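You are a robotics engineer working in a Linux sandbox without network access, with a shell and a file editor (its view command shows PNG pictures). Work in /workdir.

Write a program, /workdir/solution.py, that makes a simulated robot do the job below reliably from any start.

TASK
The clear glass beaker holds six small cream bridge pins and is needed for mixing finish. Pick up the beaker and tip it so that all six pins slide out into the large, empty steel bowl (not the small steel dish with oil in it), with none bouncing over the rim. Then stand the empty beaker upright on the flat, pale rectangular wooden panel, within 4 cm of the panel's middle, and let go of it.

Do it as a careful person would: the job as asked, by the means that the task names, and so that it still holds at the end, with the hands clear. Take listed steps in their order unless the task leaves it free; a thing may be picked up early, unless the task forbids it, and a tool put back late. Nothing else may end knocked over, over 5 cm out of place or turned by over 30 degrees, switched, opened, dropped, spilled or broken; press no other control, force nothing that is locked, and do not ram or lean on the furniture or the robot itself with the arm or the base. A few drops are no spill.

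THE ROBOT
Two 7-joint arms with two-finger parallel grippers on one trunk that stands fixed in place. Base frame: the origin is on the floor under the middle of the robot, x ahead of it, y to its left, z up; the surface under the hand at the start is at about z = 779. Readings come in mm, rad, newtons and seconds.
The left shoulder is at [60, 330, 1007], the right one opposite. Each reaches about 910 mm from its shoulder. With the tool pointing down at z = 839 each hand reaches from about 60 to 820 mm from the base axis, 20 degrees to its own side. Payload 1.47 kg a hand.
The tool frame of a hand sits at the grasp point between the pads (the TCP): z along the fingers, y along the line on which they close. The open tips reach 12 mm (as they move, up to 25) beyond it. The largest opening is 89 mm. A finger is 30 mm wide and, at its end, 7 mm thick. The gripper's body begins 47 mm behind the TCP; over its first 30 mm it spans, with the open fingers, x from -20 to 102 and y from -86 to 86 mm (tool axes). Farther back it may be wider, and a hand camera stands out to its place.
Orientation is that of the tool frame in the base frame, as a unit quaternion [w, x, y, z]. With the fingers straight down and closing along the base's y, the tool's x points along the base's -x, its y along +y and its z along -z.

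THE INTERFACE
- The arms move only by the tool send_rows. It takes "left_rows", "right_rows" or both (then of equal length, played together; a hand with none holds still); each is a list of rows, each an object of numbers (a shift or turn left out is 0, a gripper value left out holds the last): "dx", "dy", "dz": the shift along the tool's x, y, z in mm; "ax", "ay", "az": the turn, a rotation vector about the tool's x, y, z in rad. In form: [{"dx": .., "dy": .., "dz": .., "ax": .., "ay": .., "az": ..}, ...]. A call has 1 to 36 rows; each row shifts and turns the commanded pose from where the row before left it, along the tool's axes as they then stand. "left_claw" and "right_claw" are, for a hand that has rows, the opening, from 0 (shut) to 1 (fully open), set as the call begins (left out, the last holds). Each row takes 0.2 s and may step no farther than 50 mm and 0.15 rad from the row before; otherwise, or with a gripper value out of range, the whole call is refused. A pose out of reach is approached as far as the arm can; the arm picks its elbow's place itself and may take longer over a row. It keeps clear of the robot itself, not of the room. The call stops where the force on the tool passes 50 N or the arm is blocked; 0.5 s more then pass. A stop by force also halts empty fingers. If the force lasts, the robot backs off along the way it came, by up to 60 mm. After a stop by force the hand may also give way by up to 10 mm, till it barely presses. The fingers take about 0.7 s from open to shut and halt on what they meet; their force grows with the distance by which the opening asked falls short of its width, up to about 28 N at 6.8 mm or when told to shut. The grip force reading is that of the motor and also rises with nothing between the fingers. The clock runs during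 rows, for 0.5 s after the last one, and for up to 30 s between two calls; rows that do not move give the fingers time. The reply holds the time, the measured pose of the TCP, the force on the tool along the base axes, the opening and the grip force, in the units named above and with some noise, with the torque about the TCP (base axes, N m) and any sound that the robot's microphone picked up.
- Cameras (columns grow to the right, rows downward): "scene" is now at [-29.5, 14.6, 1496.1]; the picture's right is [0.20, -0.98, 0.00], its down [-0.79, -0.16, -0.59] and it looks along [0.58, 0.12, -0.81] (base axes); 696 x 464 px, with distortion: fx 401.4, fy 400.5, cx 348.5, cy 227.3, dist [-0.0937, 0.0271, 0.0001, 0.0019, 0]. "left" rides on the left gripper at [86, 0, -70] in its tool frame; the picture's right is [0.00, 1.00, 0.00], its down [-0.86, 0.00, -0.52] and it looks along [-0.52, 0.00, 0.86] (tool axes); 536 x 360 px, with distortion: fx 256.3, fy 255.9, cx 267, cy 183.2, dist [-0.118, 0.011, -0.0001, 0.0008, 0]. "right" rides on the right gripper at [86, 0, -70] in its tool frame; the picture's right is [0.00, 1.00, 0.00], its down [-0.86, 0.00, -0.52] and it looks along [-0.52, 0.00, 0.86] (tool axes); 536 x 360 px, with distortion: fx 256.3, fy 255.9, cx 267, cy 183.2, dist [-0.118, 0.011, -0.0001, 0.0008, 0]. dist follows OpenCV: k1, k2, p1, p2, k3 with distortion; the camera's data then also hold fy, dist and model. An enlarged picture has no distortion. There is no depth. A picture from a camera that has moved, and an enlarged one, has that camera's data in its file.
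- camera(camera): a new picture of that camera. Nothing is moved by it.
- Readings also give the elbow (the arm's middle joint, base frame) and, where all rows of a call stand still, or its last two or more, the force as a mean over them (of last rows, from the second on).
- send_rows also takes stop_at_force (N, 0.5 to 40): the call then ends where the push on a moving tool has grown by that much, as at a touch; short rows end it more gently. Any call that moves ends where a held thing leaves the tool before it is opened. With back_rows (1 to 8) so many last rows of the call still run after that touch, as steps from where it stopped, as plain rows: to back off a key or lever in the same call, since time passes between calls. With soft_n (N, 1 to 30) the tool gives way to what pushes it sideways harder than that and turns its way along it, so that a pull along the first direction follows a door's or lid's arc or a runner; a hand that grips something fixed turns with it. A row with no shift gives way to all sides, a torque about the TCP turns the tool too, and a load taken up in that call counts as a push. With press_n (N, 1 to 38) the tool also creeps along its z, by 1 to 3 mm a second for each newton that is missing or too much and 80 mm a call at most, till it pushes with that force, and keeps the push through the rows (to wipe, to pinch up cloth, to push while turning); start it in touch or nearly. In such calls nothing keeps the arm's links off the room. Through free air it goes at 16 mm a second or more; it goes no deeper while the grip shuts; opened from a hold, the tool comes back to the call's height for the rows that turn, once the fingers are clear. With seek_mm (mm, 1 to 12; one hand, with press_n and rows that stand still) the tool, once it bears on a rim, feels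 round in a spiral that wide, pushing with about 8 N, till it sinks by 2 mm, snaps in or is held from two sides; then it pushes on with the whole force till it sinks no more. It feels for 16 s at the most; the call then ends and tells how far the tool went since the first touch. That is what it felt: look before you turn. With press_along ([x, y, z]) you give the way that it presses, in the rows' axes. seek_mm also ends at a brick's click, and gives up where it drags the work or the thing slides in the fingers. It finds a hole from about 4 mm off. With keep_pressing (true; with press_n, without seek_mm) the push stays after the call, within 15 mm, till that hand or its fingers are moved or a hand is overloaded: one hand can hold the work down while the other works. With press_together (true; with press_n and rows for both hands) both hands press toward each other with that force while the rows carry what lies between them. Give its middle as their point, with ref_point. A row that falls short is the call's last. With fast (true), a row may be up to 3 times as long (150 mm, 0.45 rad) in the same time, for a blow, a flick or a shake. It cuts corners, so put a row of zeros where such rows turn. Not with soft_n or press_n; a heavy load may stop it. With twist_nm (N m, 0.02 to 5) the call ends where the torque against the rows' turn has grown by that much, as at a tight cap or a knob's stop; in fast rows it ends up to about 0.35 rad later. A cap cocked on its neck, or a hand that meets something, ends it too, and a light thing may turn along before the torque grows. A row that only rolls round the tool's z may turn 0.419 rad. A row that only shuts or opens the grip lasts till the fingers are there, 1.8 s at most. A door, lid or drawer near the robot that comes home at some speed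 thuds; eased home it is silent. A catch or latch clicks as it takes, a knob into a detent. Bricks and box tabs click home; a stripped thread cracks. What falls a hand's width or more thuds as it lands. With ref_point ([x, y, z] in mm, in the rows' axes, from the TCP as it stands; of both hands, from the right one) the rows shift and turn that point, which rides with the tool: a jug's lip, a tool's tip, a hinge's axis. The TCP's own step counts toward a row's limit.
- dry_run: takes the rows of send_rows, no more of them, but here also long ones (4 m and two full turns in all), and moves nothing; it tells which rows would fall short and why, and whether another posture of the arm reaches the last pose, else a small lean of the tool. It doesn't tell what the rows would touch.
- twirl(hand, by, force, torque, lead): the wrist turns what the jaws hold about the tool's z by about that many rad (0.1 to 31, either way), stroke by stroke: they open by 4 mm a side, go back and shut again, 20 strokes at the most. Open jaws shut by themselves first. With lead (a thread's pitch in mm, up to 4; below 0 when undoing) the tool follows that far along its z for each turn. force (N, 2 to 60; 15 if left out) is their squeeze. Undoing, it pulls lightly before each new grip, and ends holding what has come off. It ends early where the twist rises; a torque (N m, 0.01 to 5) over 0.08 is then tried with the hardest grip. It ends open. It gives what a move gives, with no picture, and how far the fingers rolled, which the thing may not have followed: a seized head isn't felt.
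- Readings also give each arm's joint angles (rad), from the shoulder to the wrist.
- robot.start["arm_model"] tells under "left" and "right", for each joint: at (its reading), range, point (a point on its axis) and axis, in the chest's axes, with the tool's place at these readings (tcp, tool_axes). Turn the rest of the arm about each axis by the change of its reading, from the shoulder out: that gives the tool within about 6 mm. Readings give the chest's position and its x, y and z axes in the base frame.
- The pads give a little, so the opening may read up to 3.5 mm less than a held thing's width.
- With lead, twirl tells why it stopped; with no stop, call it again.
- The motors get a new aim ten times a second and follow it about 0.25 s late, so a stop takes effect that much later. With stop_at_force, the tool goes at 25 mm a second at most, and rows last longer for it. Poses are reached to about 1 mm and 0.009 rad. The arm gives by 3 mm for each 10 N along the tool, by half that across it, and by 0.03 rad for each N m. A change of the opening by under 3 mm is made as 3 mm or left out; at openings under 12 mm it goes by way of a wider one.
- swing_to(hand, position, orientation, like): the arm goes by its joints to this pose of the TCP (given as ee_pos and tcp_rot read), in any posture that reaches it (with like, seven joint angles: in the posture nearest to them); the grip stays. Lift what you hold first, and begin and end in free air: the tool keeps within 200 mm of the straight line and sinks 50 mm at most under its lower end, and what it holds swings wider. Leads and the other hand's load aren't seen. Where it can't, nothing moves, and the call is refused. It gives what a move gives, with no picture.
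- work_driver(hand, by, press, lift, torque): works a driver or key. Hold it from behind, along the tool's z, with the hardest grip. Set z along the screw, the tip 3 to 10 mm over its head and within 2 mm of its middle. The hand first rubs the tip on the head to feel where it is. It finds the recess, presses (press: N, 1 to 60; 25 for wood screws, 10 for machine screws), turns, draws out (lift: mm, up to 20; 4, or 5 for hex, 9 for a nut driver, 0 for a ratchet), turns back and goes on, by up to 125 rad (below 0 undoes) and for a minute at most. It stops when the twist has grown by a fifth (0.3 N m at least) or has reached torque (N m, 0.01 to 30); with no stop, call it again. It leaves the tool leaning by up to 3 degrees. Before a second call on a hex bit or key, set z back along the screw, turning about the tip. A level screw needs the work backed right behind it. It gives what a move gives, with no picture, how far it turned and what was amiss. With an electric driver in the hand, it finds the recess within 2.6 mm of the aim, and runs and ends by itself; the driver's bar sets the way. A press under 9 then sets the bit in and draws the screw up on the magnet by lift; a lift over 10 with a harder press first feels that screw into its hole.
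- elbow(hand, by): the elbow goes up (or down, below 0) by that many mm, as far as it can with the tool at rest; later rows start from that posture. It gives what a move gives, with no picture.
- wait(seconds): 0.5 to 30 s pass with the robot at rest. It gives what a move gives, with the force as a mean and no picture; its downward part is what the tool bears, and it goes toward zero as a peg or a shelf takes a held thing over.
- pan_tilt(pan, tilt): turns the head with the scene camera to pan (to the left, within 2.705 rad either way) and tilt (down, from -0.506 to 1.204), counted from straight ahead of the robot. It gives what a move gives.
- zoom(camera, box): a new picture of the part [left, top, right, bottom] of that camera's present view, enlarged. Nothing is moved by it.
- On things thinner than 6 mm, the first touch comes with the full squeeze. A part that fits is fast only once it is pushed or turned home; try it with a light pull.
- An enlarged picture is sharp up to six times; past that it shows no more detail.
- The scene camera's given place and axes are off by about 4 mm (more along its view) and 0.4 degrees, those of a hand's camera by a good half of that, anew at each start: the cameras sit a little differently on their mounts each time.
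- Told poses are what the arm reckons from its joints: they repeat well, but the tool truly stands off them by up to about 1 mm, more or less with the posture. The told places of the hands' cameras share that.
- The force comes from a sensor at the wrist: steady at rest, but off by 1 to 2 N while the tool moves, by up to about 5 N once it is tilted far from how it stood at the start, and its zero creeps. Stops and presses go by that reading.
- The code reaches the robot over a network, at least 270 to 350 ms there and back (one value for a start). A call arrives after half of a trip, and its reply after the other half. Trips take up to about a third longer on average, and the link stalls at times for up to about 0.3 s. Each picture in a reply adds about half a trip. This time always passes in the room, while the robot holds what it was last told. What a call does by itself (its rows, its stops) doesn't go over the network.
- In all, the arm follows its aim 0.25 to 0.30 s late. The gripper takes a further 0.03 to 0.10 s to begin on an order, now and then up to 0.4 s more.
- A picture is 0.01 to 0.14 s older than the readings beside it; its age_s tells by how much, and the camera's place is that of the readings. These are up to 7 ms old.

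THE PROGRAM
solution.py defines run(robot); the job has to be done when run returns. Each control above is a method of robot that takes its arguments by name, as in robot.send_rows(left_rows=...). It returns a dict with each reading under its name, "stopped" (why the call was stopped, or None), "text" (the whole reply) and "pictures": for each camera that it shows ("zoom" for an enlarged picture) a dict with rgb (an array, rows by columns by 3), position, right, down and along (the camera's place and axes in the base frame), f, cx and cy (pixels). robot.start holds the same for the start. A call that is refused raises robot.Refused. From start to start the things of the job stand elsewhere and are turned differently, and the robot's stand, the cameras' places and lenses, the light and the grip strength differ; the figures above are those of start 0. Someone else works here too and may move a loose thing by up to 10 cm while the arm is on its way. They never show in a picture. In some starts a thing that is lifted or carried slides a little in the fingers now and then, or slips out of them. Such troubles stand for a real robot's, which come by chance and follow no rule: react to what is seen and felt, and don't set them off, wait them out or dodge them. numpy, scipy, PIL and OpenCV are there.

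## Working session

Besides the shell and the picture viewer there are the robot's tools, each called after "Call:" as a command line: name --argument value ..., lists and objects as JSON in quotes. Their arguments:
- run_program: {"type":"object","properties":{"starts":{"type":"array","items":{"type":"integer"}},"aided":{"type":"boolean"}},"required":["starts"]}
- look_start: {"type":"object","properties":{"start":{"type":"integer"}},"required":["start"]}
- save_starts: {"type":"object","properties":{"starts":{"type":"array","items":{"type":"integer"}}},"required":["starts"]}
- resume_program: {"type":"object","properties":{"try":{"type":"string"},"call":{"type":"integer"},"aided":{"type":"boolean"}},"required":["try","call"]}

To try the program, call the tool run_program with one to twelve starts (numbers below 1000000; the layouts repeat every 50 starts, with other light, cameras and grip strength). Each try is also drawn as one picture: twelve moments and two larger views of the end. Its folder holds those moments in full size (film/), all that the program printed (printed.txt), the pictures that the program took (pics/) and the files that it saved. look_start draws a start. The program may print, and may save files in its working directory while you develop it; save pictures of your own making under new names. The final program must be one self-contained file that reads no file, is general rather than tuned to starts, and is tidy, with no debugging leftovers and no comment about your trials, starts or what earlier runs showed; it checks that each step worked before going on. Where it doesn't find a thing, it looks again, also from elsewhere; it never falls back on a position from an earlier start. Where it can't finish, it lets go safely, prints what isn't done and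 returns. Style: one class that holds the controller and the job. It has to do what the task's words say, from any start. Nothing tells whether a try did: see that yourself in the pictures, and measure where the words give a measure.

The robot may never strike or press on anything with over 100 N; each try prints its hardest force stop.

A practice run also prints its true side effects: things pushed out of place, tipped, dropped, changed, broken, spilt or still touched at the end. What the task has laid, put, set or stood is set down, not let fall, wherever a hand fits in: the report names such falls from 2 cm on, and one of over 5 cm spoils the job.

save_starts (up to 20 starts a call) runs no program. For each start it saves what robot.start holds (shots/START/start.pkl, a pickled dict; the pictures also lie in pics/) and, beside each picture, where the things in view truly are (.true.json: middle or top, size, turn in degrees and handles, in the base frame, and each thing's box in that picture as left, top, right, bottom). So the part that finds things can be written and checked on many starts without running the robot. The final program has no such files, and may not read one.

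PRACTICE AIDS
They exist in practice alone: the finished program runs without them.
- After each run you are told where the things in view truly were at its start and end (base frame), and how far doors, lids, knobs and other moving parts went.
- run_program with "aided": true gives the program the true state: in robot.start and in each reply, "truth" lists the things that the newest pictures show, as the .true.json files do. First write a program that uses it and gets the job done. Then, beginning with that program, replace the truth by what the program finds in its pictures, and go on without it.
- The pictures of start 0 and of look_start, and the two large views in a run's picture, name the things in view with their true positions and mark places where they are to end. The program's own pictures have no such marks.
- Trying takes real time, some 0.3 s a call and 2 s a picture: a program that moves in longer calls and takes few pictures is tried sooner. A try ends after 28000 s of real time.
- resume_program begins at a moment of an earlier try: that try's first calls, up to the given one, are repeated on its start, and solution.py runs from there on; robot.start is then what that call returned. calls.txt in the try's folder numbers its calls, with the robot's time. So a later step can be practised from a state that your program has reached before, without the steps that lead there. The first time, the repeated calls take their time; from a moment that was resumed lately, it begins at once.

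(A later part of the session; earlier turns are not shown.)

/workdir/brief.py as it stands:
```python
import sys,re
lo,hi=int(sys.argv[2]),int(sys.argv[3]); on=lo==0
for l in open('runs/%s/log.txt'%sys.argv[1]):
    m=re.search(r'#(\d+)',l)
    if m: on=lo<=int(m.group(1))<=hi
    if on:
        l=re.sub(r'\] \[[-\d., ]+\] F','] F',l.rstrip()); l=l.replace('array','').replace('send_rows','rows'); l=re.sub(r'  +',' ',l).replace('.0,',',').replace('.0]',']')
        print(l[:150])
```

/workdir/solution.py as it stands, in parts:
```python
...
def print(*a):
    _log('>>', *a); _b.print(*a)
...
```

Call:
run_program --starts '[5,22,25,26,31,38,33,19]' --aided true

```text
start 5: the program ran to its end; ended at 101 s after 50 calls; force stops 0; side effects: none; picture: runs/013_start5/film.png
truly, at the start (base frame, mm): mixing beaker middle [445.0, 22.0, 827.0], turned -90.0 degrees; steel parts dish middle [614.0, -234.0, 800.0], turned -39.0 degrees; spruce panel middle [463.0, 230.0, 785.0], turned 99.0 degrees
truly, at the end (base frame, mm): mixing beaker middle [470.0, 239.0, 839.0], turned -111.0 degrees; steel parts dish middle [614.0, -234.0, 800.0], turned -39.0 degrees; spruce panel middle [463.0, 230.0, 785.0], turned 100.0 degrees; spare rosewood fretboard middle [585.0, 110.0, 783.0], turned -90.0 degrees; bone saddle blank middle [623.0, -10.0, 781.0], turned -90.0 degrees; bone saddle blank middle [637.0, -13.0, 781.0], turned -90.0 degrees; bone saddle blank middle [650.0, -16.0, 781.0], turned -90.0 degrees; oil dish middle [715.0, 0.0, 791.0], turned -90.0 degrees; felt oiling pad middle [790.0, 10.0, 805.0], turned -90.0 degrees; felt waxing pad middle [810.0, 290.0, 805.0], turned -90.0 degrees; polishing cloth middle [703.0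, 428.0, 782.0], its own corners [[610.0, 525.0, 784.0], [604.0, 341.0, 782.0], [790.0, 334.0, 783.0], [795.0, 518.0, 782.0]], 100% lying open
truly, parts that move: bench scale tare button slides from 0 (shut) to 2 (open) mm: -0 at the start, -0 to -0 on the way, -0 at the end; vice jaw slides from 0 (shut) to 80 (open) mm: -0 at the start, -0 to -0 on the way, -0 at the end; vice screw bar turns from 0 (shut) to 200 (open) degrees: -0 at the start, -0 to -0 on the way, -0 at the end; second right small parts cabinet drawer slides from 0 (shut) to 125 (open) mm: 0 at the start, 0 to 0 on the way, 0 at the end; top right small parts cabinet drawer slides from 0 (shut) to 125 (open) mm: 0 at the start, 0 to 0 on the way, 0 at the end; third right small parts cabinet drawer slides from 0 (shut) to 125 (open) mm: 0 at the start, 0 to 0 on the way, 0 at the end
   !! slid #21 [ 2.2  0.  -1.7] -3 deg
Done: the pins lie in the bowl and the beaker stands on the panel.

start 22: the program ran to its end; ended at 156 s after 79 calls; force stops 0; side effects: none; picture: runs/013_start22/film.png
truly, at the start (base frame, mm): mixing beaker middle [401.0, -370.0, 827.0], turned -135.0 degrees; steel parts dish middle [364.0, -745.0, 800.0], turned 166.0 degrees; bridge pin middle [409.0, -370.0, 786.0], turned -132.0 degrees; bridge pin middle [404.0, -355.0, 786.0], turned -117.0 degrees; spruce panel middle [518.0, -236.0, 785.0], turned 85.0 degrees; cover screw bag middle [606.0, -777.0, 1022.0], turned -135.0 degrees; saddle screw bag middle [675.0, -708.0, 1024.0], turned -135.0 degrees; rod nut bag middle [537.0, -845.0, 1021.0], turned -135.0 degrees; top second small parts cabinet drawer middle [628.0, -800.0, 1027.0], slid to 0.0 (shut 0.0, open 125.0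); top left small parts cabinet drawer middle [697.0, -731.0, 1027.0], slid to 0.0 (shut 0.0, open 125.0); lock washer bag middle [605.0, -776.0, 952.0], turned -135.0 degrees; top third small parts cabinet drawer middle [560.0, -868.0, 1027.0], slid to 0.0 (shut 0.0, open 125.0); pot nut bag middle [674.0, -708.0, 950.0], turned -135.0 degrees; eyelet bag middle [537.0, -846.0, 949.0], turned -135.0 degrees; odd screw bag middle [468.0, -913.0, 1024.0], turned -135.0 degrees; bone saddle blank middle [504.0, -518.0, 781.0], turned -135.0 degrees
truly, at the end (base frame, mm): mixing beaker middle [516.0, -237.0, 839.0], turned -94.0 degrees; steel parts dish middle [364.0, -745.0, 800.0], turned 166.0 degrees; spruce panel middle [518.0, -236.0, 785.0], turned 85.0 degrees; spare rosewood fretboard middle [562.0, -406.0, 783.0], turned -135.0 degrees; bone saddle blank middle [504.0, -518.0, 781.0], turned -135.0 degrees; bone saddle blank middle [512.0, -530.0, 781.0], turned -135.0 degrees; bone saddle blank middle [519.0, -542.0, 781.0], turned -135.0 degrees; oil dish middle [576.0, -576.0, 791.0], turned -135.0 degrees; bench scale tare button middle [689.0, -575.0, 798.0], slid to -0.0 (shut 0.0, open 2.0); felt oiling pad middle [637.0, -622.0, 805.0], turned -135.0 degrees; felt waxing pad middle [849.0, -438.0, 805.0], turned -135.0 degrees; polishing cloth middle [870.0, -265.0, 782.0], its own corners [[873.0, -131.0, 784.0], [739.0, -257.0, 782.0], [865.0, -393.0, 783.0], [1000.0, -267.0, 782.0]], 100% lying open; pickguard screw bag middle [674.0, -708.0, 876.0], turned -135.0 degrees; bench scale middle [789.0, -597.0, 788.0], turned -135.0 degrees; top left small parts cabinet drawer middle [697.0, -731.0, 1027.0], slid to 0.0 (shut 0.0, open 125.0)
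truly, parts that move: top second small parts cabinet drawer slides from 0 (shut) to 125 (open) mm: 0 at the start, 0 to 0 on the way, 0 at the end; top left small parts cabinet drawer slides from 0 (shut) to 125 (open) mm: 0 at the start, 0 to 0 on the way, 0 at the end; top third small parts cabinet drawer slides from 0 (shut) to 125 (open) mm: 0 at the start, 0 to 0 on the way, 0 at the end; bench scale tare button slides from 0 (shut) to 2 (open) mm: -0 at the start, -0 to -0 on the way, -0 at the end; bottom left small parts cabinet drawer slides from 0 (shut) to 125 (open) mm: 0 at the start, 0 to 0 on the way, 0 at the end; vice jaw slides from 0 (shut) to 80 (open) mm: -0 at the start, -0 to -0 on the way, -0 at the end; vice screw bar turns from 0 (shut) to 200 (open) degrees: -0 at the start, -0 to -0 on the way, -0 at the end; third right small parts cabinet drawer slides from 0 (shut) to 125 (open) mm: 0 at the start, 0 to 0 on the way, 0 at the end
   !! slid #19 [  2.2   0.  -21.3] -1 deg
Setback: the beaker has slid in the fingers.
   !! slid #48 [ 1.7  0.  -3.7] -3 deg
   !! slid #62 [ 2.  -0.  -7.9] -5 deg
Done: the pins lie in the bowl and the beaker stands on the panel.

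start 25: the program ran to its end; ended at 105 s after 49 calls; force stops 0; side effects: none; picture: runs/013_start25/film.png
truly, at the start (base frame, mm): mixing beaker middle [495.0, -28.0, 827.0], turned -90.0 degrees; steel parts dish middle [706.0, -335.0, 800.0], turned 50.0 degrees; spruce panel middle [427.0, 341.0, 785.0], turned -161.0 degrees
truly, at the end (base frame, mm): mixing beaker middle [426.0, 340.0, 839.0], turned -94.0 degrees; steel parts dish middle [706.0, -335.0, 800.0], turned 50.0 degrees; spruce panel middle [427.0, 341.0, 785.0], turned -161.0 degrees; spare rosewood fretboard middle [635.0, 60.0, 783.0], turned -90.0 degrees; polishing cloth middle [753.0, 378.0, 782.0], its own corners [[660.0, 475.0, 784.0], [654.0, 290.0, 782.0], [840.0, 284.0, 783.0], [845.0, 468.0, 782.0]], 100% lying open; black jack wire middle [651.0, 559.0, 802.0]; output jack middle [670.0, 550.0, 801.0], turned -80.0 degrees; white jack wire middle [689.0, 541.0, 802.0]; jack soldering jig middle [670.0, 550.0, 789.0], turned -80.0 degrees
truly, parts that move: bottom left small parts cabinet drawer slides from 0 (shut) to 125 (open) mm: 0 at the start, 0 to 0 on the way, 0 at the end; vice jaw slides from 0 (shut) to 80 (open) mm: -0 at the start, -0 to -0 on the way, -0 at the end; vice screw bar turns from 0 (shut) to 200 (open) degrees: -0 at the start, -0 to -0 on the way, -0 at the end; second right small parts cabinet drawer slides from 0 (shut) to 125 (open) mm: 0 at the start, 0 to 0 on the way, 0 at the end; third right small parts cabinet drawer slides from 0 (shut) to 125 (open) mm: 0 at the start, 0 to 0 on the way, 0 at the end; bottom right small parts cabinet drawer slides from 0 (shut) to 125 (open) mm: 0 at the start,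 0 to 0 on the way, 0 at the end; top right small parts cabinet drawer slides from 0 (shut) to 125 (open) mm: 0 at the start, 0 to 0 on the way, 0 at the end
   !! slid #38 [ 1.5  0.  -3.5] -4 deg
Done: the pins lie in the bowl and the beaker stands on the panel.

start 26: the program ran to its end; ended at 102 s after 49 calls; force stops 0; side effects: none; picture: runs/013_start26/film.png
truly, at the start (base frame, mm): mixing beaker middle [445.0, 22.0, 827.0], turned -90.0 degrees; steel parts dish middle [603.0, -251.0, 800.0], turned -109.0 degrees; spruce panel middle [441.0, 281.0, 785.0], turned -124.0 degrees; spare rosewood fretboard middle [585.0, 110.0, 783.0], turned -90.0 degrees
truly, at the end (base frame, mm): mixing beaker middle [444.0, 282.0, 839.0], turned -97.0 degrees; steel parts dish middle [603.0, -251.0, 800.0], turned -109.0 degrees; spruce panel middle [441.0, 281.0, 785.0], turned -124.0 degrees; spare rosewood fretboard middle [585.0, 110.0, 783.0], turned -90.0 degrees; bone saddle blank middle [623.0, -10.0, 781.0], turned -90.0 degrees; bone saddle blank middle [636.0, -13.0, 781.0], turned -90.0 degrees; bone saddle blank middle [650.0, -16.0, 781.0], turned -90.0 degrees; oil dish middle [715.0, 0.0, 791.0], turned -90.0 degrees; polishing cloth middle [703.0, 428.0, 782.0], its own corners [[610.0, 525.0, 784.0], [604.0, 340.0, 782.0], [790.0, 334.0, 783.0], [796.0, 518.0, 782.0]], 100% lying open; bench scale tare button middle [794.0, 80.0, 798.0], slid to -0.0 (shut 0.0, open 2.0); felt waxing pad middle [810.0, 290.0, 805.0], turned -90.0 degrees; felt oiling pad middle [790.0, 10.0, 805.0], turned -90.0 degrees
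truly, parts that move: bench scale tare button slides from 0 (shut) to 2 (open) mm: -0 at the start, -0 to -0 on the way, -0 at the end; vice jaw slides from 0 (shut) to 80 (open) mm: -0 at the start, -0 to -0 on the way, -0 at the end; vice screw bar turns from 0 (shut) to 200 (open) degrees: -0 at the start, -0 to -0 on the way, -0 at the end; second right small parts cabinet drawer slides from 0 (shut) to 125 (open) mm: 0 at the start, 0 to 0 on the way, 0 at the end; third right small parts cabinet drawer slides from 0 (shut) to 125 (open) mm: 0 at the start, 0 to 0 on the way, 0 at the end; top third small parts cabinet drawer slides from 0 (shut) to 125 (open) mm: 0 at the start, 0 to 0 on the way, 0 at the end; bottom right small parts cabinet drawer slides from 0 (shut) to 125 (open) mm: 0 at the start, 0 to 0 on the way, 0 at the end; bottom third small parts cabinet drawer slides from 0 (shut) to 125 (open) mm: 0 at the start, 0 to 0 on the way, 0 at the end
   !! slid #31 [ 3.7 -0.   1.9] -6 deg
   !! slid #35 [3.  0.  0.7] -8 deg
   !! slid #38 [ 0.7  0.  -3.5] -11 deg
Done: the pins lie in the bowl and the beaker stands on the panel.

start 31: the program ran to its end; ended at 151 s after 81 calls; force stops 0; side effects: none; picture: runs/013_start31/film.png
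truly, at the start (base frame, mm): mixing beaker middle [495.0, 72.0, 827.0], turned -90.0 degrees; steel parts dish middle [801.0, -233.0, 800.0], turned -179.0 degrees; spruce panel middle [497.0, 231.0, 785.0], turned -93.0 degrees; spare rosewood fretboard middle [635.0, 160.0, 783.0], turned -90.0 degrees
truly, at the end (base frame, mm): mixing beaker middle [500.0, 237.0, 839.0], turned -113.0 degrees; steel parts dish middle [801.0, -233.0, 800.0], turned -179.0 degrees; spruce panel middle [497.0, 231.0, 785.0], turned -93.0 degrees; spare rosewood fretboard middle [635.0, 160.0, 783.0], turned -90.0 degrees; bone saddle blank middle [673.0, 40.0, 781.0], turned -90.0 degrees; bone saddle blank middle [687.0, 37.0, 781.0], turned -90.0 degrees; bone saddle blank middle [700.0, 34.0, 781.0], turned -90.0 degrees; oil dish middle [765.0, 50.0, 791.0], turned -90.0 degrees; bench scale tare button middle [844.0, 130.0, 798.0], slid to -0.0 (shut 0.0, open 2.0); felt oiling pad middle [840.0, 60.0, 805.0], turned -90.0 degrees
truly, parts that move: bench scale tare button slides from 0 (shut) to 2 (open) mm: -0 at the start, -0 to -0 on the way, -0 at the end; vice jaw slides from 0 (shut) to 80 (open) mm: -0 at the start, -0 to -0 on the way, -0 at the end; second right small parts cabinet drawer slides from 0 (shut) to 125 (open) mm: 0 at the start, 0 to 0 on the way, 0 at the end; top right small parts cabinet drawer slides from 0 (shut) to 125 (open) mm: 0 at the start, 0 to 0 on the way, 0 at the end; vice screw bar turns from 0 (shut) to 200 (open) degrees: -0 at the start, -0 to -0 on the way, -0 at the end; third right small parts cabinet drawer slides from 0 (shut) to 125 (open) mm: 0 at the start, 0 to 0 on the way, 0 at the end; spare tuning machine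 key turns from 0 (shut) to 360 (open) degrees: 0 at the start, 0 to 0 on the way, 0 at the end
   !! slid #19 [ -0.   -0.  -41.4] -6 deg
Setback: the beaker has slid in the fingers.
   !! slid #58 [2.2 0.  6.5] -3 deg
   !! slid #69 [0.7 0.  0.1] -5 deg
Done: the pins lie in the bowl and the beaker stands on the panel.

start 38: the program ran to its end; ended at 106 s after 50 calls; force stops 0; side effects: none; picture: runs/013_start38/film.png
truly, at the start (base frame, mm): mixing beaker middle [395.0, -78.0, 827.0], turned -90.0 degrees; steel parts dish middle [691.0, -300.0, 800.0], turned -177.0 degrees; bridge pin middle [407.0, -93.0, 786.0], turned -90.0 degrees; bridge pin middle [395.0, -97.0, 792.0], turned -90.0 degrees; spruce panel middle [308.0, 181.0, 785.0], turned -64.0 degrees; spare rosewood fretboard middle [535.0, 10.0, 783.0], turned -90.0 degrees; bone saddle blank middle [573.0, -110.0, 781.0], turned -90.0 degrees; bone saddle blank middle [586.0, -113.0, 781.0], turned -90.0 degrees; bone saddle blank middle [600.0, -116.0, 781.0], turned -90.0 degrees
truly, at the end (base frame, mm): mixing beaker middle [302.0, 185.0, 839.0], turned -88.0 degrees; steel parts dish middle [691.0, -300.0, 800.0], turned -177.0 degrees; bridge pin middle [688.0, -305.0, 796.0], turned -158.0 degrees; bridge pin middle [679.0, -324.0, 796.0], turned -176.0 degrees; spruce panel middle [308.0, 181.0, 785.0], turned -64.0 degrees; spare rosewood fretboard middle [535.0, 10.0, 783.0], turned -90.0 degrees; bone saddle blank middle [573.0, -110.0, 781.0], turned -90.0 degrees; bone saddle blank middle [586.0, -113.0, 781.0], turned -90.0 degrees; bone saddle blank middle [600.0, -116.0, 781.0], turned -90.0 degrees; polishing cloth middle [653.0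, 328.0, 782.0], its own corners [[560.0, 425.0, 784.0], [554.0, 240.0, 782.0], [740.0, 234.0, 783.0], [745.0, 418.0, 782.0]], 100% lying open; oil dish middle [665.0, -100.0, 791.0], turned -90.0 degrees
truly, parts that move: bench scale tare button slides from 0 (shut) to 2 (open) mm: -0 at the start, -0 to -0 on the way, -0 at the end; second right small parts cabinet drawer slides from 0 (shut) to 125 (open) mm: 0 at the start, 0 to 0 on the way, 0 at the end; top right small parts cabinet drawer slides from 0 (shut) to 125 (open) mm: 0 at the start, 0 to 0 on the way, 0 at the end; second third small parts cabinet drawer slides from 0 (shut) to 125 (open) mm: 0 at the start, 0 to 0 on the way, 0 at the end; third right small parts cabinet drawer slides from 0 (shut) to 125 (open) mm: 0 at the start, 0 to 0 on the way, 0 at the end; third third small parts cabinet drawer slides from 0 (shut) to 125 (open) mm: 0 at the start, 0 to 0 on the way, 0 at the end
Done: the pins lie in the bowl and the beaker stands on the panel.

start 33: the program ran to its end; ended at 195 s after 103 calls; force stops 0; side effects: none; picture: runs/013_start33/film.png
truly, at the start (base frame, mm): mixing beaker middle [545.0, 72.0, 827.0], turned -90.0 degrees; steel parts dish middle [713.0, -211.0, 800.0], turned -38.0 degrees; spruce panel middle [526.0, 348.0, 785.0], turned -10.0 degrees; spare rosewood fretboard middle [685.0, 160.0, 783.0], turned -90.0 degrees
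truly, at the end (base frame, mm): mixing beaker middle [521.0, 342.0, 839.0], turned -109.0 degrees; steel parts dish middle [713.0, -211.0, 800.0], turned -38.0 degrees; spruce panel middle [526.0, 348.0, 785.0], turned -10.0 degrees; spare rosewood fretboard middle [685.0, 160.0, 783.0], turned -90.0 degrees; bone saddle blank middle [723.0, 40.0, 781.0], turned -90.0 degrees; bone saddle blank middle [737.0, 37.0, 781.0], turned -90.0 degrees; bone saddle blank middle [750.0, 34.0, 781.0], turned -90.0 degrees; polishing cloth middle [803.0, 478.0, 782.0], its own corners [[710.0, 575.0, 784.0], [704.0, 390.0, 782.0], [890.0, 384.0, 783.0], [896.0, 568.0, 782.0]], 100% lying open; oil dish middle [815.0, 50.0, 791.0], turned -90.0 degrees
truly, parts that move: bench scale tare button slides from 0 (shut) to 2 (open) mm: -0 at the start, -0 to -0 on the way, -0 at the end; vice jaw slides from 0 (shut) to 80 (open) mm: -0 at the start, -0 to -0 on the way, -0 at the end; vice screw bar turns from 0 (shut) to 200 (open) degrees: -0 at the start, -0 to -0 on the way, -0 at the end; second right small parts cabinet drawer slides from 0 (shut) to 125 (open) mm: 0 at the start, 0 to 0 on the way, 0 at the end; top right small parts cabinet drawer slides from 0 (shut) to 125 (open) mm: 0 at the start, 0 to 0 on the way, 0 at the end; second third small parts cabinet drawer slides from 0 (shut) to 125 (open) mm: 0 at the start, 0 to 0 on the way, 0 at the end; top third small parts cabinet drawer slides from 0 (shut) to 125 (open) mm: 0 at the start, 0 to 0 on the way, 0 at the end; third right small parts cabinet drawer slides from 0 (shut) to 125 (open) mm: 0 at the start, 0 to 0 on the way, 0 at the end
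   !! slid #19 [ -0.8  -0.  -21.1] -1 deg
Setback: the beaker has slid in the fingers.
   !! slid #46 [ -5.9   0.  -42.9] -16 deg
Setback: the beaker has slid in the fingers.
   !! slid #75 [ 1.  -0.  -5.3] -8 deg
   !! slid #92 [-0.6  0.  -8. ] -10 deg
Done: the pins lie in the bowl and the beaker stands on the panel.

start 19: the program ran to its end; ended at 201 s after 105 calls; force stops 0; side effects: none; picture: runs/013_start19/film.png
truly, at the start (base frame, mm): mixing beaker middle [495.0, 22.0, 827.0], turned -90.0 degrees; steel parts dish middle [753.0, -224.0, 800.0], turned 28.0 degrees; spruce panel middle [445.0, 356.0, 785.0], turned -25.0 degrees
truly, at the end (base frame, mm): mixing beaker middle [449.0, 367.0, 839.0], turned -105.0 degrees; steel parts dish middle [753.0, -224.0, 800.0], turned 28.0 degrees; spruce panel middle [445.0, 356.0, 785.0], turned -25.0 degrees; spare rosewood fretboard middle [635.0, 110.0, 783.0], turned -90.0 degrees; polishing cloth middle [753.0, 428.0, 782.0], its own corners [[660.0, 525.0, 784.0], [654.0, 340.0, 782.0], [840.0, 334.0, 783.0], [846.0, 518.0, 782.0]], 100% lying open; bone saddle blank middle [673.0, -10.0, 781.0], turned -90.0 degrees; black jack wire middle [651.0, 609.0, 802.0]; output jack middle [670.0, 600.0, 801.0], turned -80.0 degrees; bone saddle blank middle [686.0, -13.0, 781.0], turned -90.0 degrees; white jack wire middle [689.0, 591.0, 802.0]
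truly, parts that move: bench scale tare button slides from 0 (shut) to 2 (open) mm: -0 at the start, -0 to -0 on the way, -0 at the end; vice jaw slides from 0 (shut) to 80 (open) mm: -0 at the start, -0 to -0 on the way, -0 at the end; second right small parts cabinet drawer slides from 0 (shut) to 125 (open) mm: 0 at the start, 0 to 0 on the way, 0 at the end; third third small parts cabinet drawer slides from 0 (shut) to 125 (open) mm: 0 at the start, 0 to 0 on the way, 0 at the end; top right small parts cabinet drawer slides from 0 (shut) to 125 (open) mm: 0 at the start, 0 to 0 on the way, 0 at the end; spare tuning machine key turns from 0 (shut) to 360 (open) degrees: 0 at the start, 0 to 0 on the way, 0 at the end
   !! slid #19 [  0.5   0.  -37.3] -1 deg
Setback: the beaker has slid in the fingers.
   !! slid #47 [  4.5   0.  -20.8] -1 deg
Setback: the beaker has slid in the fingers.
   !! slid #74 [-1.3  0.  -6.2] -3 deg
   !! slid #84 [-2.8 -0.   0.6] -6 deg
Done: the pins lie in the bowl and the beaker stands on the panel.
```

```bash
cd /workdir && python3 brief.py 013_start33 16 62 | grep -v "strain\|match"
```

```text
 rim #16 0.64 in hand [-0.1 -0.1 -1.3] pitch 0.0 tilt 0.0 err (([ 0.4, 1.2, -1.5]), 0)
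#17 31s rows r n5 [546, 69, 832] F [-3.2, 0.5, 0.6] op 68.6 27.3 ([546, 72, 827], 0)
#18 33s rows r n8 [546, 69, 877] F [-2.6, 0.7, -3.5] op 68.0 27.6 ([545, 70, 853], 1)
 unmoved #19 0.23
 rim #19 0.70 in hand [ -0.5 -1. -21. ] pitch -0.8 tilt 0.8 err (([ 0.9, 2.4, -2.6]), 1)
>> !! slid #19 [ -0.8 -0. -21.1] -1 deg
>> Setback: the beaker has slid in the fingers.
 unmoved #20 0.69
 rim #20 0.69 in hand [ -0.5 -1. -21.3] pitch -0.8 tilt 0.8 err (([ 0.9, 2.4, -2.9]), 1)
#21 38s rows r n2 [547, 70, 868] F [-2.4, 0.7, -3.2] op 68.0 27.5 ([547, 71, 844], 1)
 unmoved #22 0.66
 rim #22 0.66 in hand [ -0.4 -1. -20.8] pitch -0.4 tilt 0.7 err (([ 1.1, 1.8, -2.5]), 1)
#23 44s rows r n22 [547, 70, 851] F [-2.2, 1.3, -2.2] op 68.0 28.1 ([547, 72, 827], 1) STOP stopped in row 15 (right hand): the force on the tool chan
 unmoved #24 0.69
 rim #24 0.69 in hand [ -0.2 -1. -21.3] pitch -0.8 tilt 0.2 err (([ 0.4, 2. , -2.4]), 1)
#25 48s rows r n5 [547, 70, 851] F [-2.5, 0.9, -2.1] op 88.8 0.0 ([546, 71, 827], 0)
#26 51s rows r n7 [559, -3, 869] F [-2.8, 0.5, -2.1] op 88.8 0.0 ([546, 71, 827], 0)
#27 53s rows r n6 [558, -4, 1021] F [-2.6, 1, -2.3] op 88.8 0.0 ([546, 71, 827], 0)
#31 56s rows l n1 [308, 461, 1228] F [-0.2, -0.6, 0.5] op 88.8 0.1 ([546, 71, 827], 0)
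#32 58s pan_tilt r n0 [558, -4, 1021] F [-2.5, 0.8, -2.3] op 88.8 0.0 ([546, 71, 827], 0)
#34 60s swing_to r n0 [552, -17, 1021] F [-2.7, 0.3, -1.8] op 88.8 0.1 ([546, 71, 827], 0)
#35 61s rows r n3 [554, -18, 943] F [-3, 0.3, -2.1] op 88.8 0.1 ([546, 71, 827], 0)
 rim #37 0.78 in hand [ 85.8 -7.9 -113.3] pitch 0.1 tilt 0.0 err (([ 0.6, 1.1, -3. ]), 0)
#38 67s rows r n21 [560, -10, 840] F [-2.8, 0.8, -2] op 88.8 0.0 ([546, 71, 827], 0)
 rim #39 0.75 in hand [79.9 -0.1 -9.9] pitch 0.1 tilt 0.0 err (([ 0.8, 1.8, -2. ]), 0)
#40 71s rows r n10 [553, 34, 832] F [-2.4, 0.6, -2.2] op 88.8 0.0 ([546, 71, 827], 0)
 rim #41 0.76 in hand [34.3 0.4 -0.2] pitch -0.4 tilt 0.0 err (([ 0.4, 0.8, -1.2]), 0)
#42 74s rows r n7 [546, 68, 832] F [-2.8, 0.1, -1.9] op 88.8 0.0 ([546, 71, 827], 0)
 rim #43 0.64 in hand [ 0.2 -0.7 -0.9] pitch 0.1 tilt 0.0 err (([ 0.3, 1.5, -1.8]), 0)
#44 77s rows r n5 [546, 68, 832] F [-2.9, 0.2, -1.9] op 67.7 27.7 ([546, 71, 827], 0)
#45 79s rows r n8 [547, 67, 877] F [-2.2, 1.3, -3.4] op 68.3 0.5 ([546, 77, 836], 16)
 unmoved #46 0.24
 rim #46 0.58 in hand [ 6.1 -1. -41.7] pitch -16.1 tilt 16.3 err (([-0.1, 2. , -3.7]), 15)
>> !! slid #46 [ -5.9 0. -42.9] -16 deg
>> Setback: the beaker has slid in the fingers.
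 unmoved #47 0.60
 rim #47 0.59 in hand [ 6.1 -1. -41.7] pitch -16.1 tilt 16.3 err (([-0.1, 2. , -3.7]), 15)
#48 85s rows r n4 [546, 75, 881] F [-1.9, 0.7, -2.9] op 68.3 27.8 ([547, 72, 836], 1)
 unmoved #49 0.60
 rim #49 0.60 in hand [ 7.4 -0.8 -43.5] pitch -13.5 tilt 2.8 err (([-0.2, 1.3, -5.6]), 1)
#50 90s rows r n16 [546, 74, 872] F [-2.1, 0.8, -1.7] op 68.3 28.0 ([547, 72, 827], 1) STOP stopped in row 9 (right hand): the force on the tool chang
 unmoved #51 0.61
 rim #51 0.63 in hand [ 5.7 -1. -42.4] pitch -14.6 tilt 1.5 err (([ 0.1, 0.1, -4. ]), 1)
#52 94s rows r n5 [546, 74, 872] F [-2.4, 0.7, -1.9] op 88.4 0.2 ([547, 71, 827], 0)
#53 96s rows r n7 [557, 6, 909] F [-2.2, 1, -2.2] op 88.4 0.1 ([547, 71, 827], 0)
#54 98s rows r n4 [557, 7, 1022] F [-2.2, 0.7, -1.7] op 88.4 0.0 ([547, 71, 827], 0)
#58 101s rows l n1 [310, 460, 1227] F [-0.3, -0.6, 0.1] op 88.8 0.0 ([547, 71, 827], 0)
#59 102s pan_tilt r n0 [558, 6, 1022] F [-2.1, 0.7, -2] op 88.4 0.1 ([547, 71, 827], 0)
#61 104s swing_to r n0 [552, -18, 1022] F [-2.6, 0.8, -2.4] op 88.4 0.1 ([547, 71, 827], 0)
#62 106s rows r n3 [554, -19, 942] F [-2.5, 1, -2.3] op 88.4 0.1 ([547, 71, 827], 0)
```

View /workdir/runs/013_start33/film.png

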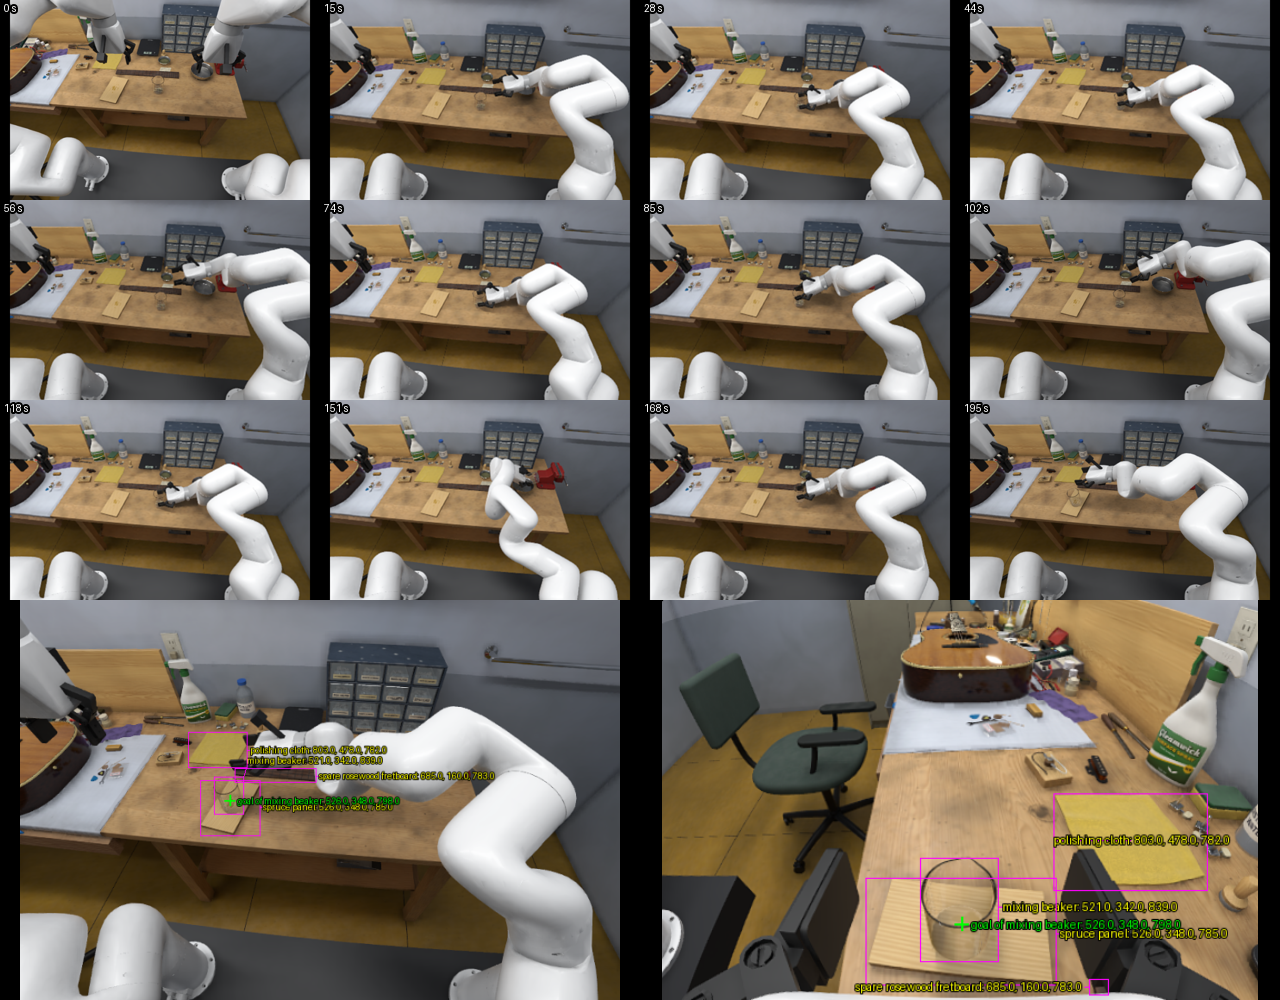

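```bash
cd /workdir && cp job.py solution.py && python3 -c "import solution" && grep -n "truth\|open(\|pickle\|import " solution.py; awk 'length>120' solution.py | wc -l; python3 - <<'EOF'
import ast,re
s=open('/workdir/solution.py').read(); t=ast.parse(s)
names=set()
for n in ast.walk(t):
    if isinstance(n,ast.FunctionDef): names.add(n.name)
for n in t.body:
    if isinstance(n,ast.Assign):
        for x in ast.walk(n.targets[0]):
            if isinstance(x,ast.Name): names.add(x.id)
print('used once:',[k for k in names if len(re.findall(r'\b'+k+r'\b',s))<2])
EOF
```

```text
11:import cv2
12:import numpy as np
13:from scipy.spatial.transform import Rotation
0
used once: ['__init__']
```

Call:
run_program --starts '[2008,2037]' --aided false

```text
start 2008: the program ran to its end; ended at 112 s after 49 calls; force stops 0; side effects: none; picture: runs/014_start2008/film.png
truly, at the start (base frame, mm): mixing beaker middle [436.0, -335.0, 827.0], turned -135.0 degrees; steel parts dish middle [370.0, -665.0, 800.0], turned 92.0 degrees; spruce panel middle [611.0, -65.0, 785.0], turned 81.0 degrees; rod nut bag middle [572.0, -809.0, 1021.0], turned -135.0 degrees; bone saddle blank middle [540.0, -483.0, 781.0], turned -135.0 degrees; bone saddle blank middle [547.0, -495.0, 781.0], turned -135.0 degrees; bone saddle blank middle [554.0, -506.0, 781.0], turned -135.0 degrees; saddle screw bag middle [710.0, -673.0, 1024.0], turned -135.0 degrees; lock washer bag middle [640.0, -740.0, 952.0], turned -135.0 degrees; top second small parts cabinet drawer middle [664.0, -765.0, 1027.0], slid to 0.0 (shut 0.0, open 125.0); eyelet bag middle [572.0, -810.0, 949.0], turned -135.0 degrees; top third small parts cabinet drawer middle [595.0, -833.0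, 1027.0], slid to 0.0 (shut 0.0, open 125.0); pot nut bag middle [709.0, -672.0, 950.0], turned -135.0 degrees; oil dish middle [612.0, -541.0, 791.0], turned -135.0 degrees; odd screw bag middle [503.0, -878.0, 1024.0], turned -135.0 degrees; top left small parts cabinet drawer middle [732.0, -696.0, 1027.0], slid to 0.0 (shut 0.0, open 125.0)
truly, at the end (base frame, mm): mixing beaker middle [608.0, -61.0, 839.0], turned -127.0 degrees; steel parts dish middle [370.0, -665.0, 800.0], turned 92.0 degrees; bridge pin middle [399.0, -642.0, 796.0], turned -144.0 degrees; spruce panel middle [611.0, -65.0, 785.0], turned 81.0 degrees; spare rosewood fretboard middle [598.0, -371.0, 783.0], turned -135.0 degrees; polishing cloth middle [905.0, -230.0, 782.0], its own corners [[909.0, -96.0, 784.0], [774.0, -222.0, 782.0], [900.0, -358.0, 783.0], [1035.0, -231.0, 782.0]], 100% lying open; bone saddle blank middle [540.0, -483.0, 781.0], turned -135.0 degrees; bone saddle blank middle [547.0, -495.0, 781.0], turned -135.0 degrees; bone saddle blank middle [554.0, -506.0, 781.0], turned -135.0 degrees; black jack wire middle [962.0, -30.0, 802.0]; output jack middle [969.0, -49.0, 801.0], turned -125.0 degrees; white jack wire middle [976.0, -69.0, 802.0]; jack soldering jig middle [969.0, -49.0, 789.0], turned -125.0 degrees
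truly, parts that move: top second small parts cabinet drawer slides from 0 (shut) to 125 (open) mm: 0 at the start, 0 to 0 on the way, 0 at the end; top third small parts cabinet drawer slides from 0 (shut) to 125 (open) mm: 0 at the start, 0 to 0 on the way, 0 at the end; top left small parts cabinet drawer slides from 0 (shut) to 125 (open) mm: 0 at the start, 0 to 0 on the way, 0 at the end; bench scale tare button slides from 0 (shut) to 2 (open) mm: -0 at the start, -0 to -0 on the way, -0 at the end; bottom left small parts cabinet drawer slides from 0 (shut) to 125 (open) mm: 0 at the start, 0 to 0 on the way, 0 at the end; second right small parts cabinet drawer slides from 0 (shut) to 125 (open) mm: 0 at the start, 0 to 0 on the way, 0 at the end; third right small parts cabinet drawer slides from 0 (shut) to 125 (open) mm: 0 at the start, 0 to 0 on the way, 0 at the end; second third small parts cabinet drawer slides from 0 (shut) to 125 (open) mm: 0 at the start, 0 to 0 on the way, 0 at the end
Done: the pins lie in the bowl and the beaker stands on the panel.

start 2037: the program ran to its end; ended at 108 s after 49 calls; force stops 0; side effects: none; picture: runs/014_start2037/film.png
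truly, at the start (base frame, mm): mixing beaker middle [445.0, -28.0, 827.0], turned -90.0 degrees; steel parts dish middle [683.0, -310.0, 800.0], turned 32.0 degrees; spruce panel middle [377.0, 307.0, 785.0], turned 26.0 degrees; spare rosewood fretboard middle [585.0, 60.0, 783.0], turned -90.0 degrees
truly, at the end (base frame, mm): mixing beaker middle [377.0, 306.0, 839.0], turned -104.0 degrees; steel parts dish middle [683.0, -310.0, 800.0], turned 32.0 degrees; spruce panel middle [377.0, 307.0, 785.0], turned 26.0 degrees; spare rosewood fretboard middle [585.0, 60.0, 783.0], turned -90.0 degrees; polishing cloth middle [703.0, 378.0, 782.0], its own corners [[610.0, 475.0, 784.0], [604.0, 290.0, 782.0], [790.0, 284.0, 783.0], [795.0, 468.0, 782.0]], 100% lying open; bone saddle blank middle [623.0, -60.0, 781.0], turned -90.0 degrees; bone saddle blank middle [636.0, -63.0, 781.0], turned -90.0 degrees; black jack wire middle [601.0, 559.0, 802.0]; output jack middle [620.0, 550.0, 801.0], turned -80.0 degrees; white jack wire middle [639.0, 541.0, 802.0]; bone saddle blank middle [650.0, -66.0, 781.0], turned -90.0 degrees
truly, parts that move: bench scale tare button slides from 0 (shut) to 2 (open) mm: -0 at the start, -0 to -0 on the way, -0 at the end; vice jaw slides from 0 (shut) to 80 (open) mm: -0 at the start, -0 to -0 on the way, -0 at the end; vice screw bar turns from 0 (shut) to 200 (open) degrees: -0 at the start, -0 to -0 on the way, -0 at the end; second right small parts cabinet drawer slides from 0 (shut) to 125 (open) mm: 0 at the start, 0 to 0 on the way, 0 at the end; top right small parts cabinet drawer slides from 0 (shut) to 125 (open) mm: 0 at the start, 0 to 0 on the way, 0 at the end; third right small parts cabinet drawer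 slides from 0 (shut) to 125 (open) mm: 0 at the start, 0 to 0 on the way, 0 at the end; second third small parts cabinet drawer slides from 0 (shut) to 125 (open) mm: 0 at the start, 0 to 0 on the way, 0 at the end; bottom right small parts cabinet drawer slides from 0 (shut) to 125 (open) mm: 0 at the start, 0 to 0 on the way, 0 at the end
Done: the pins lie in the bowl and the beaker stands on the panel.
```

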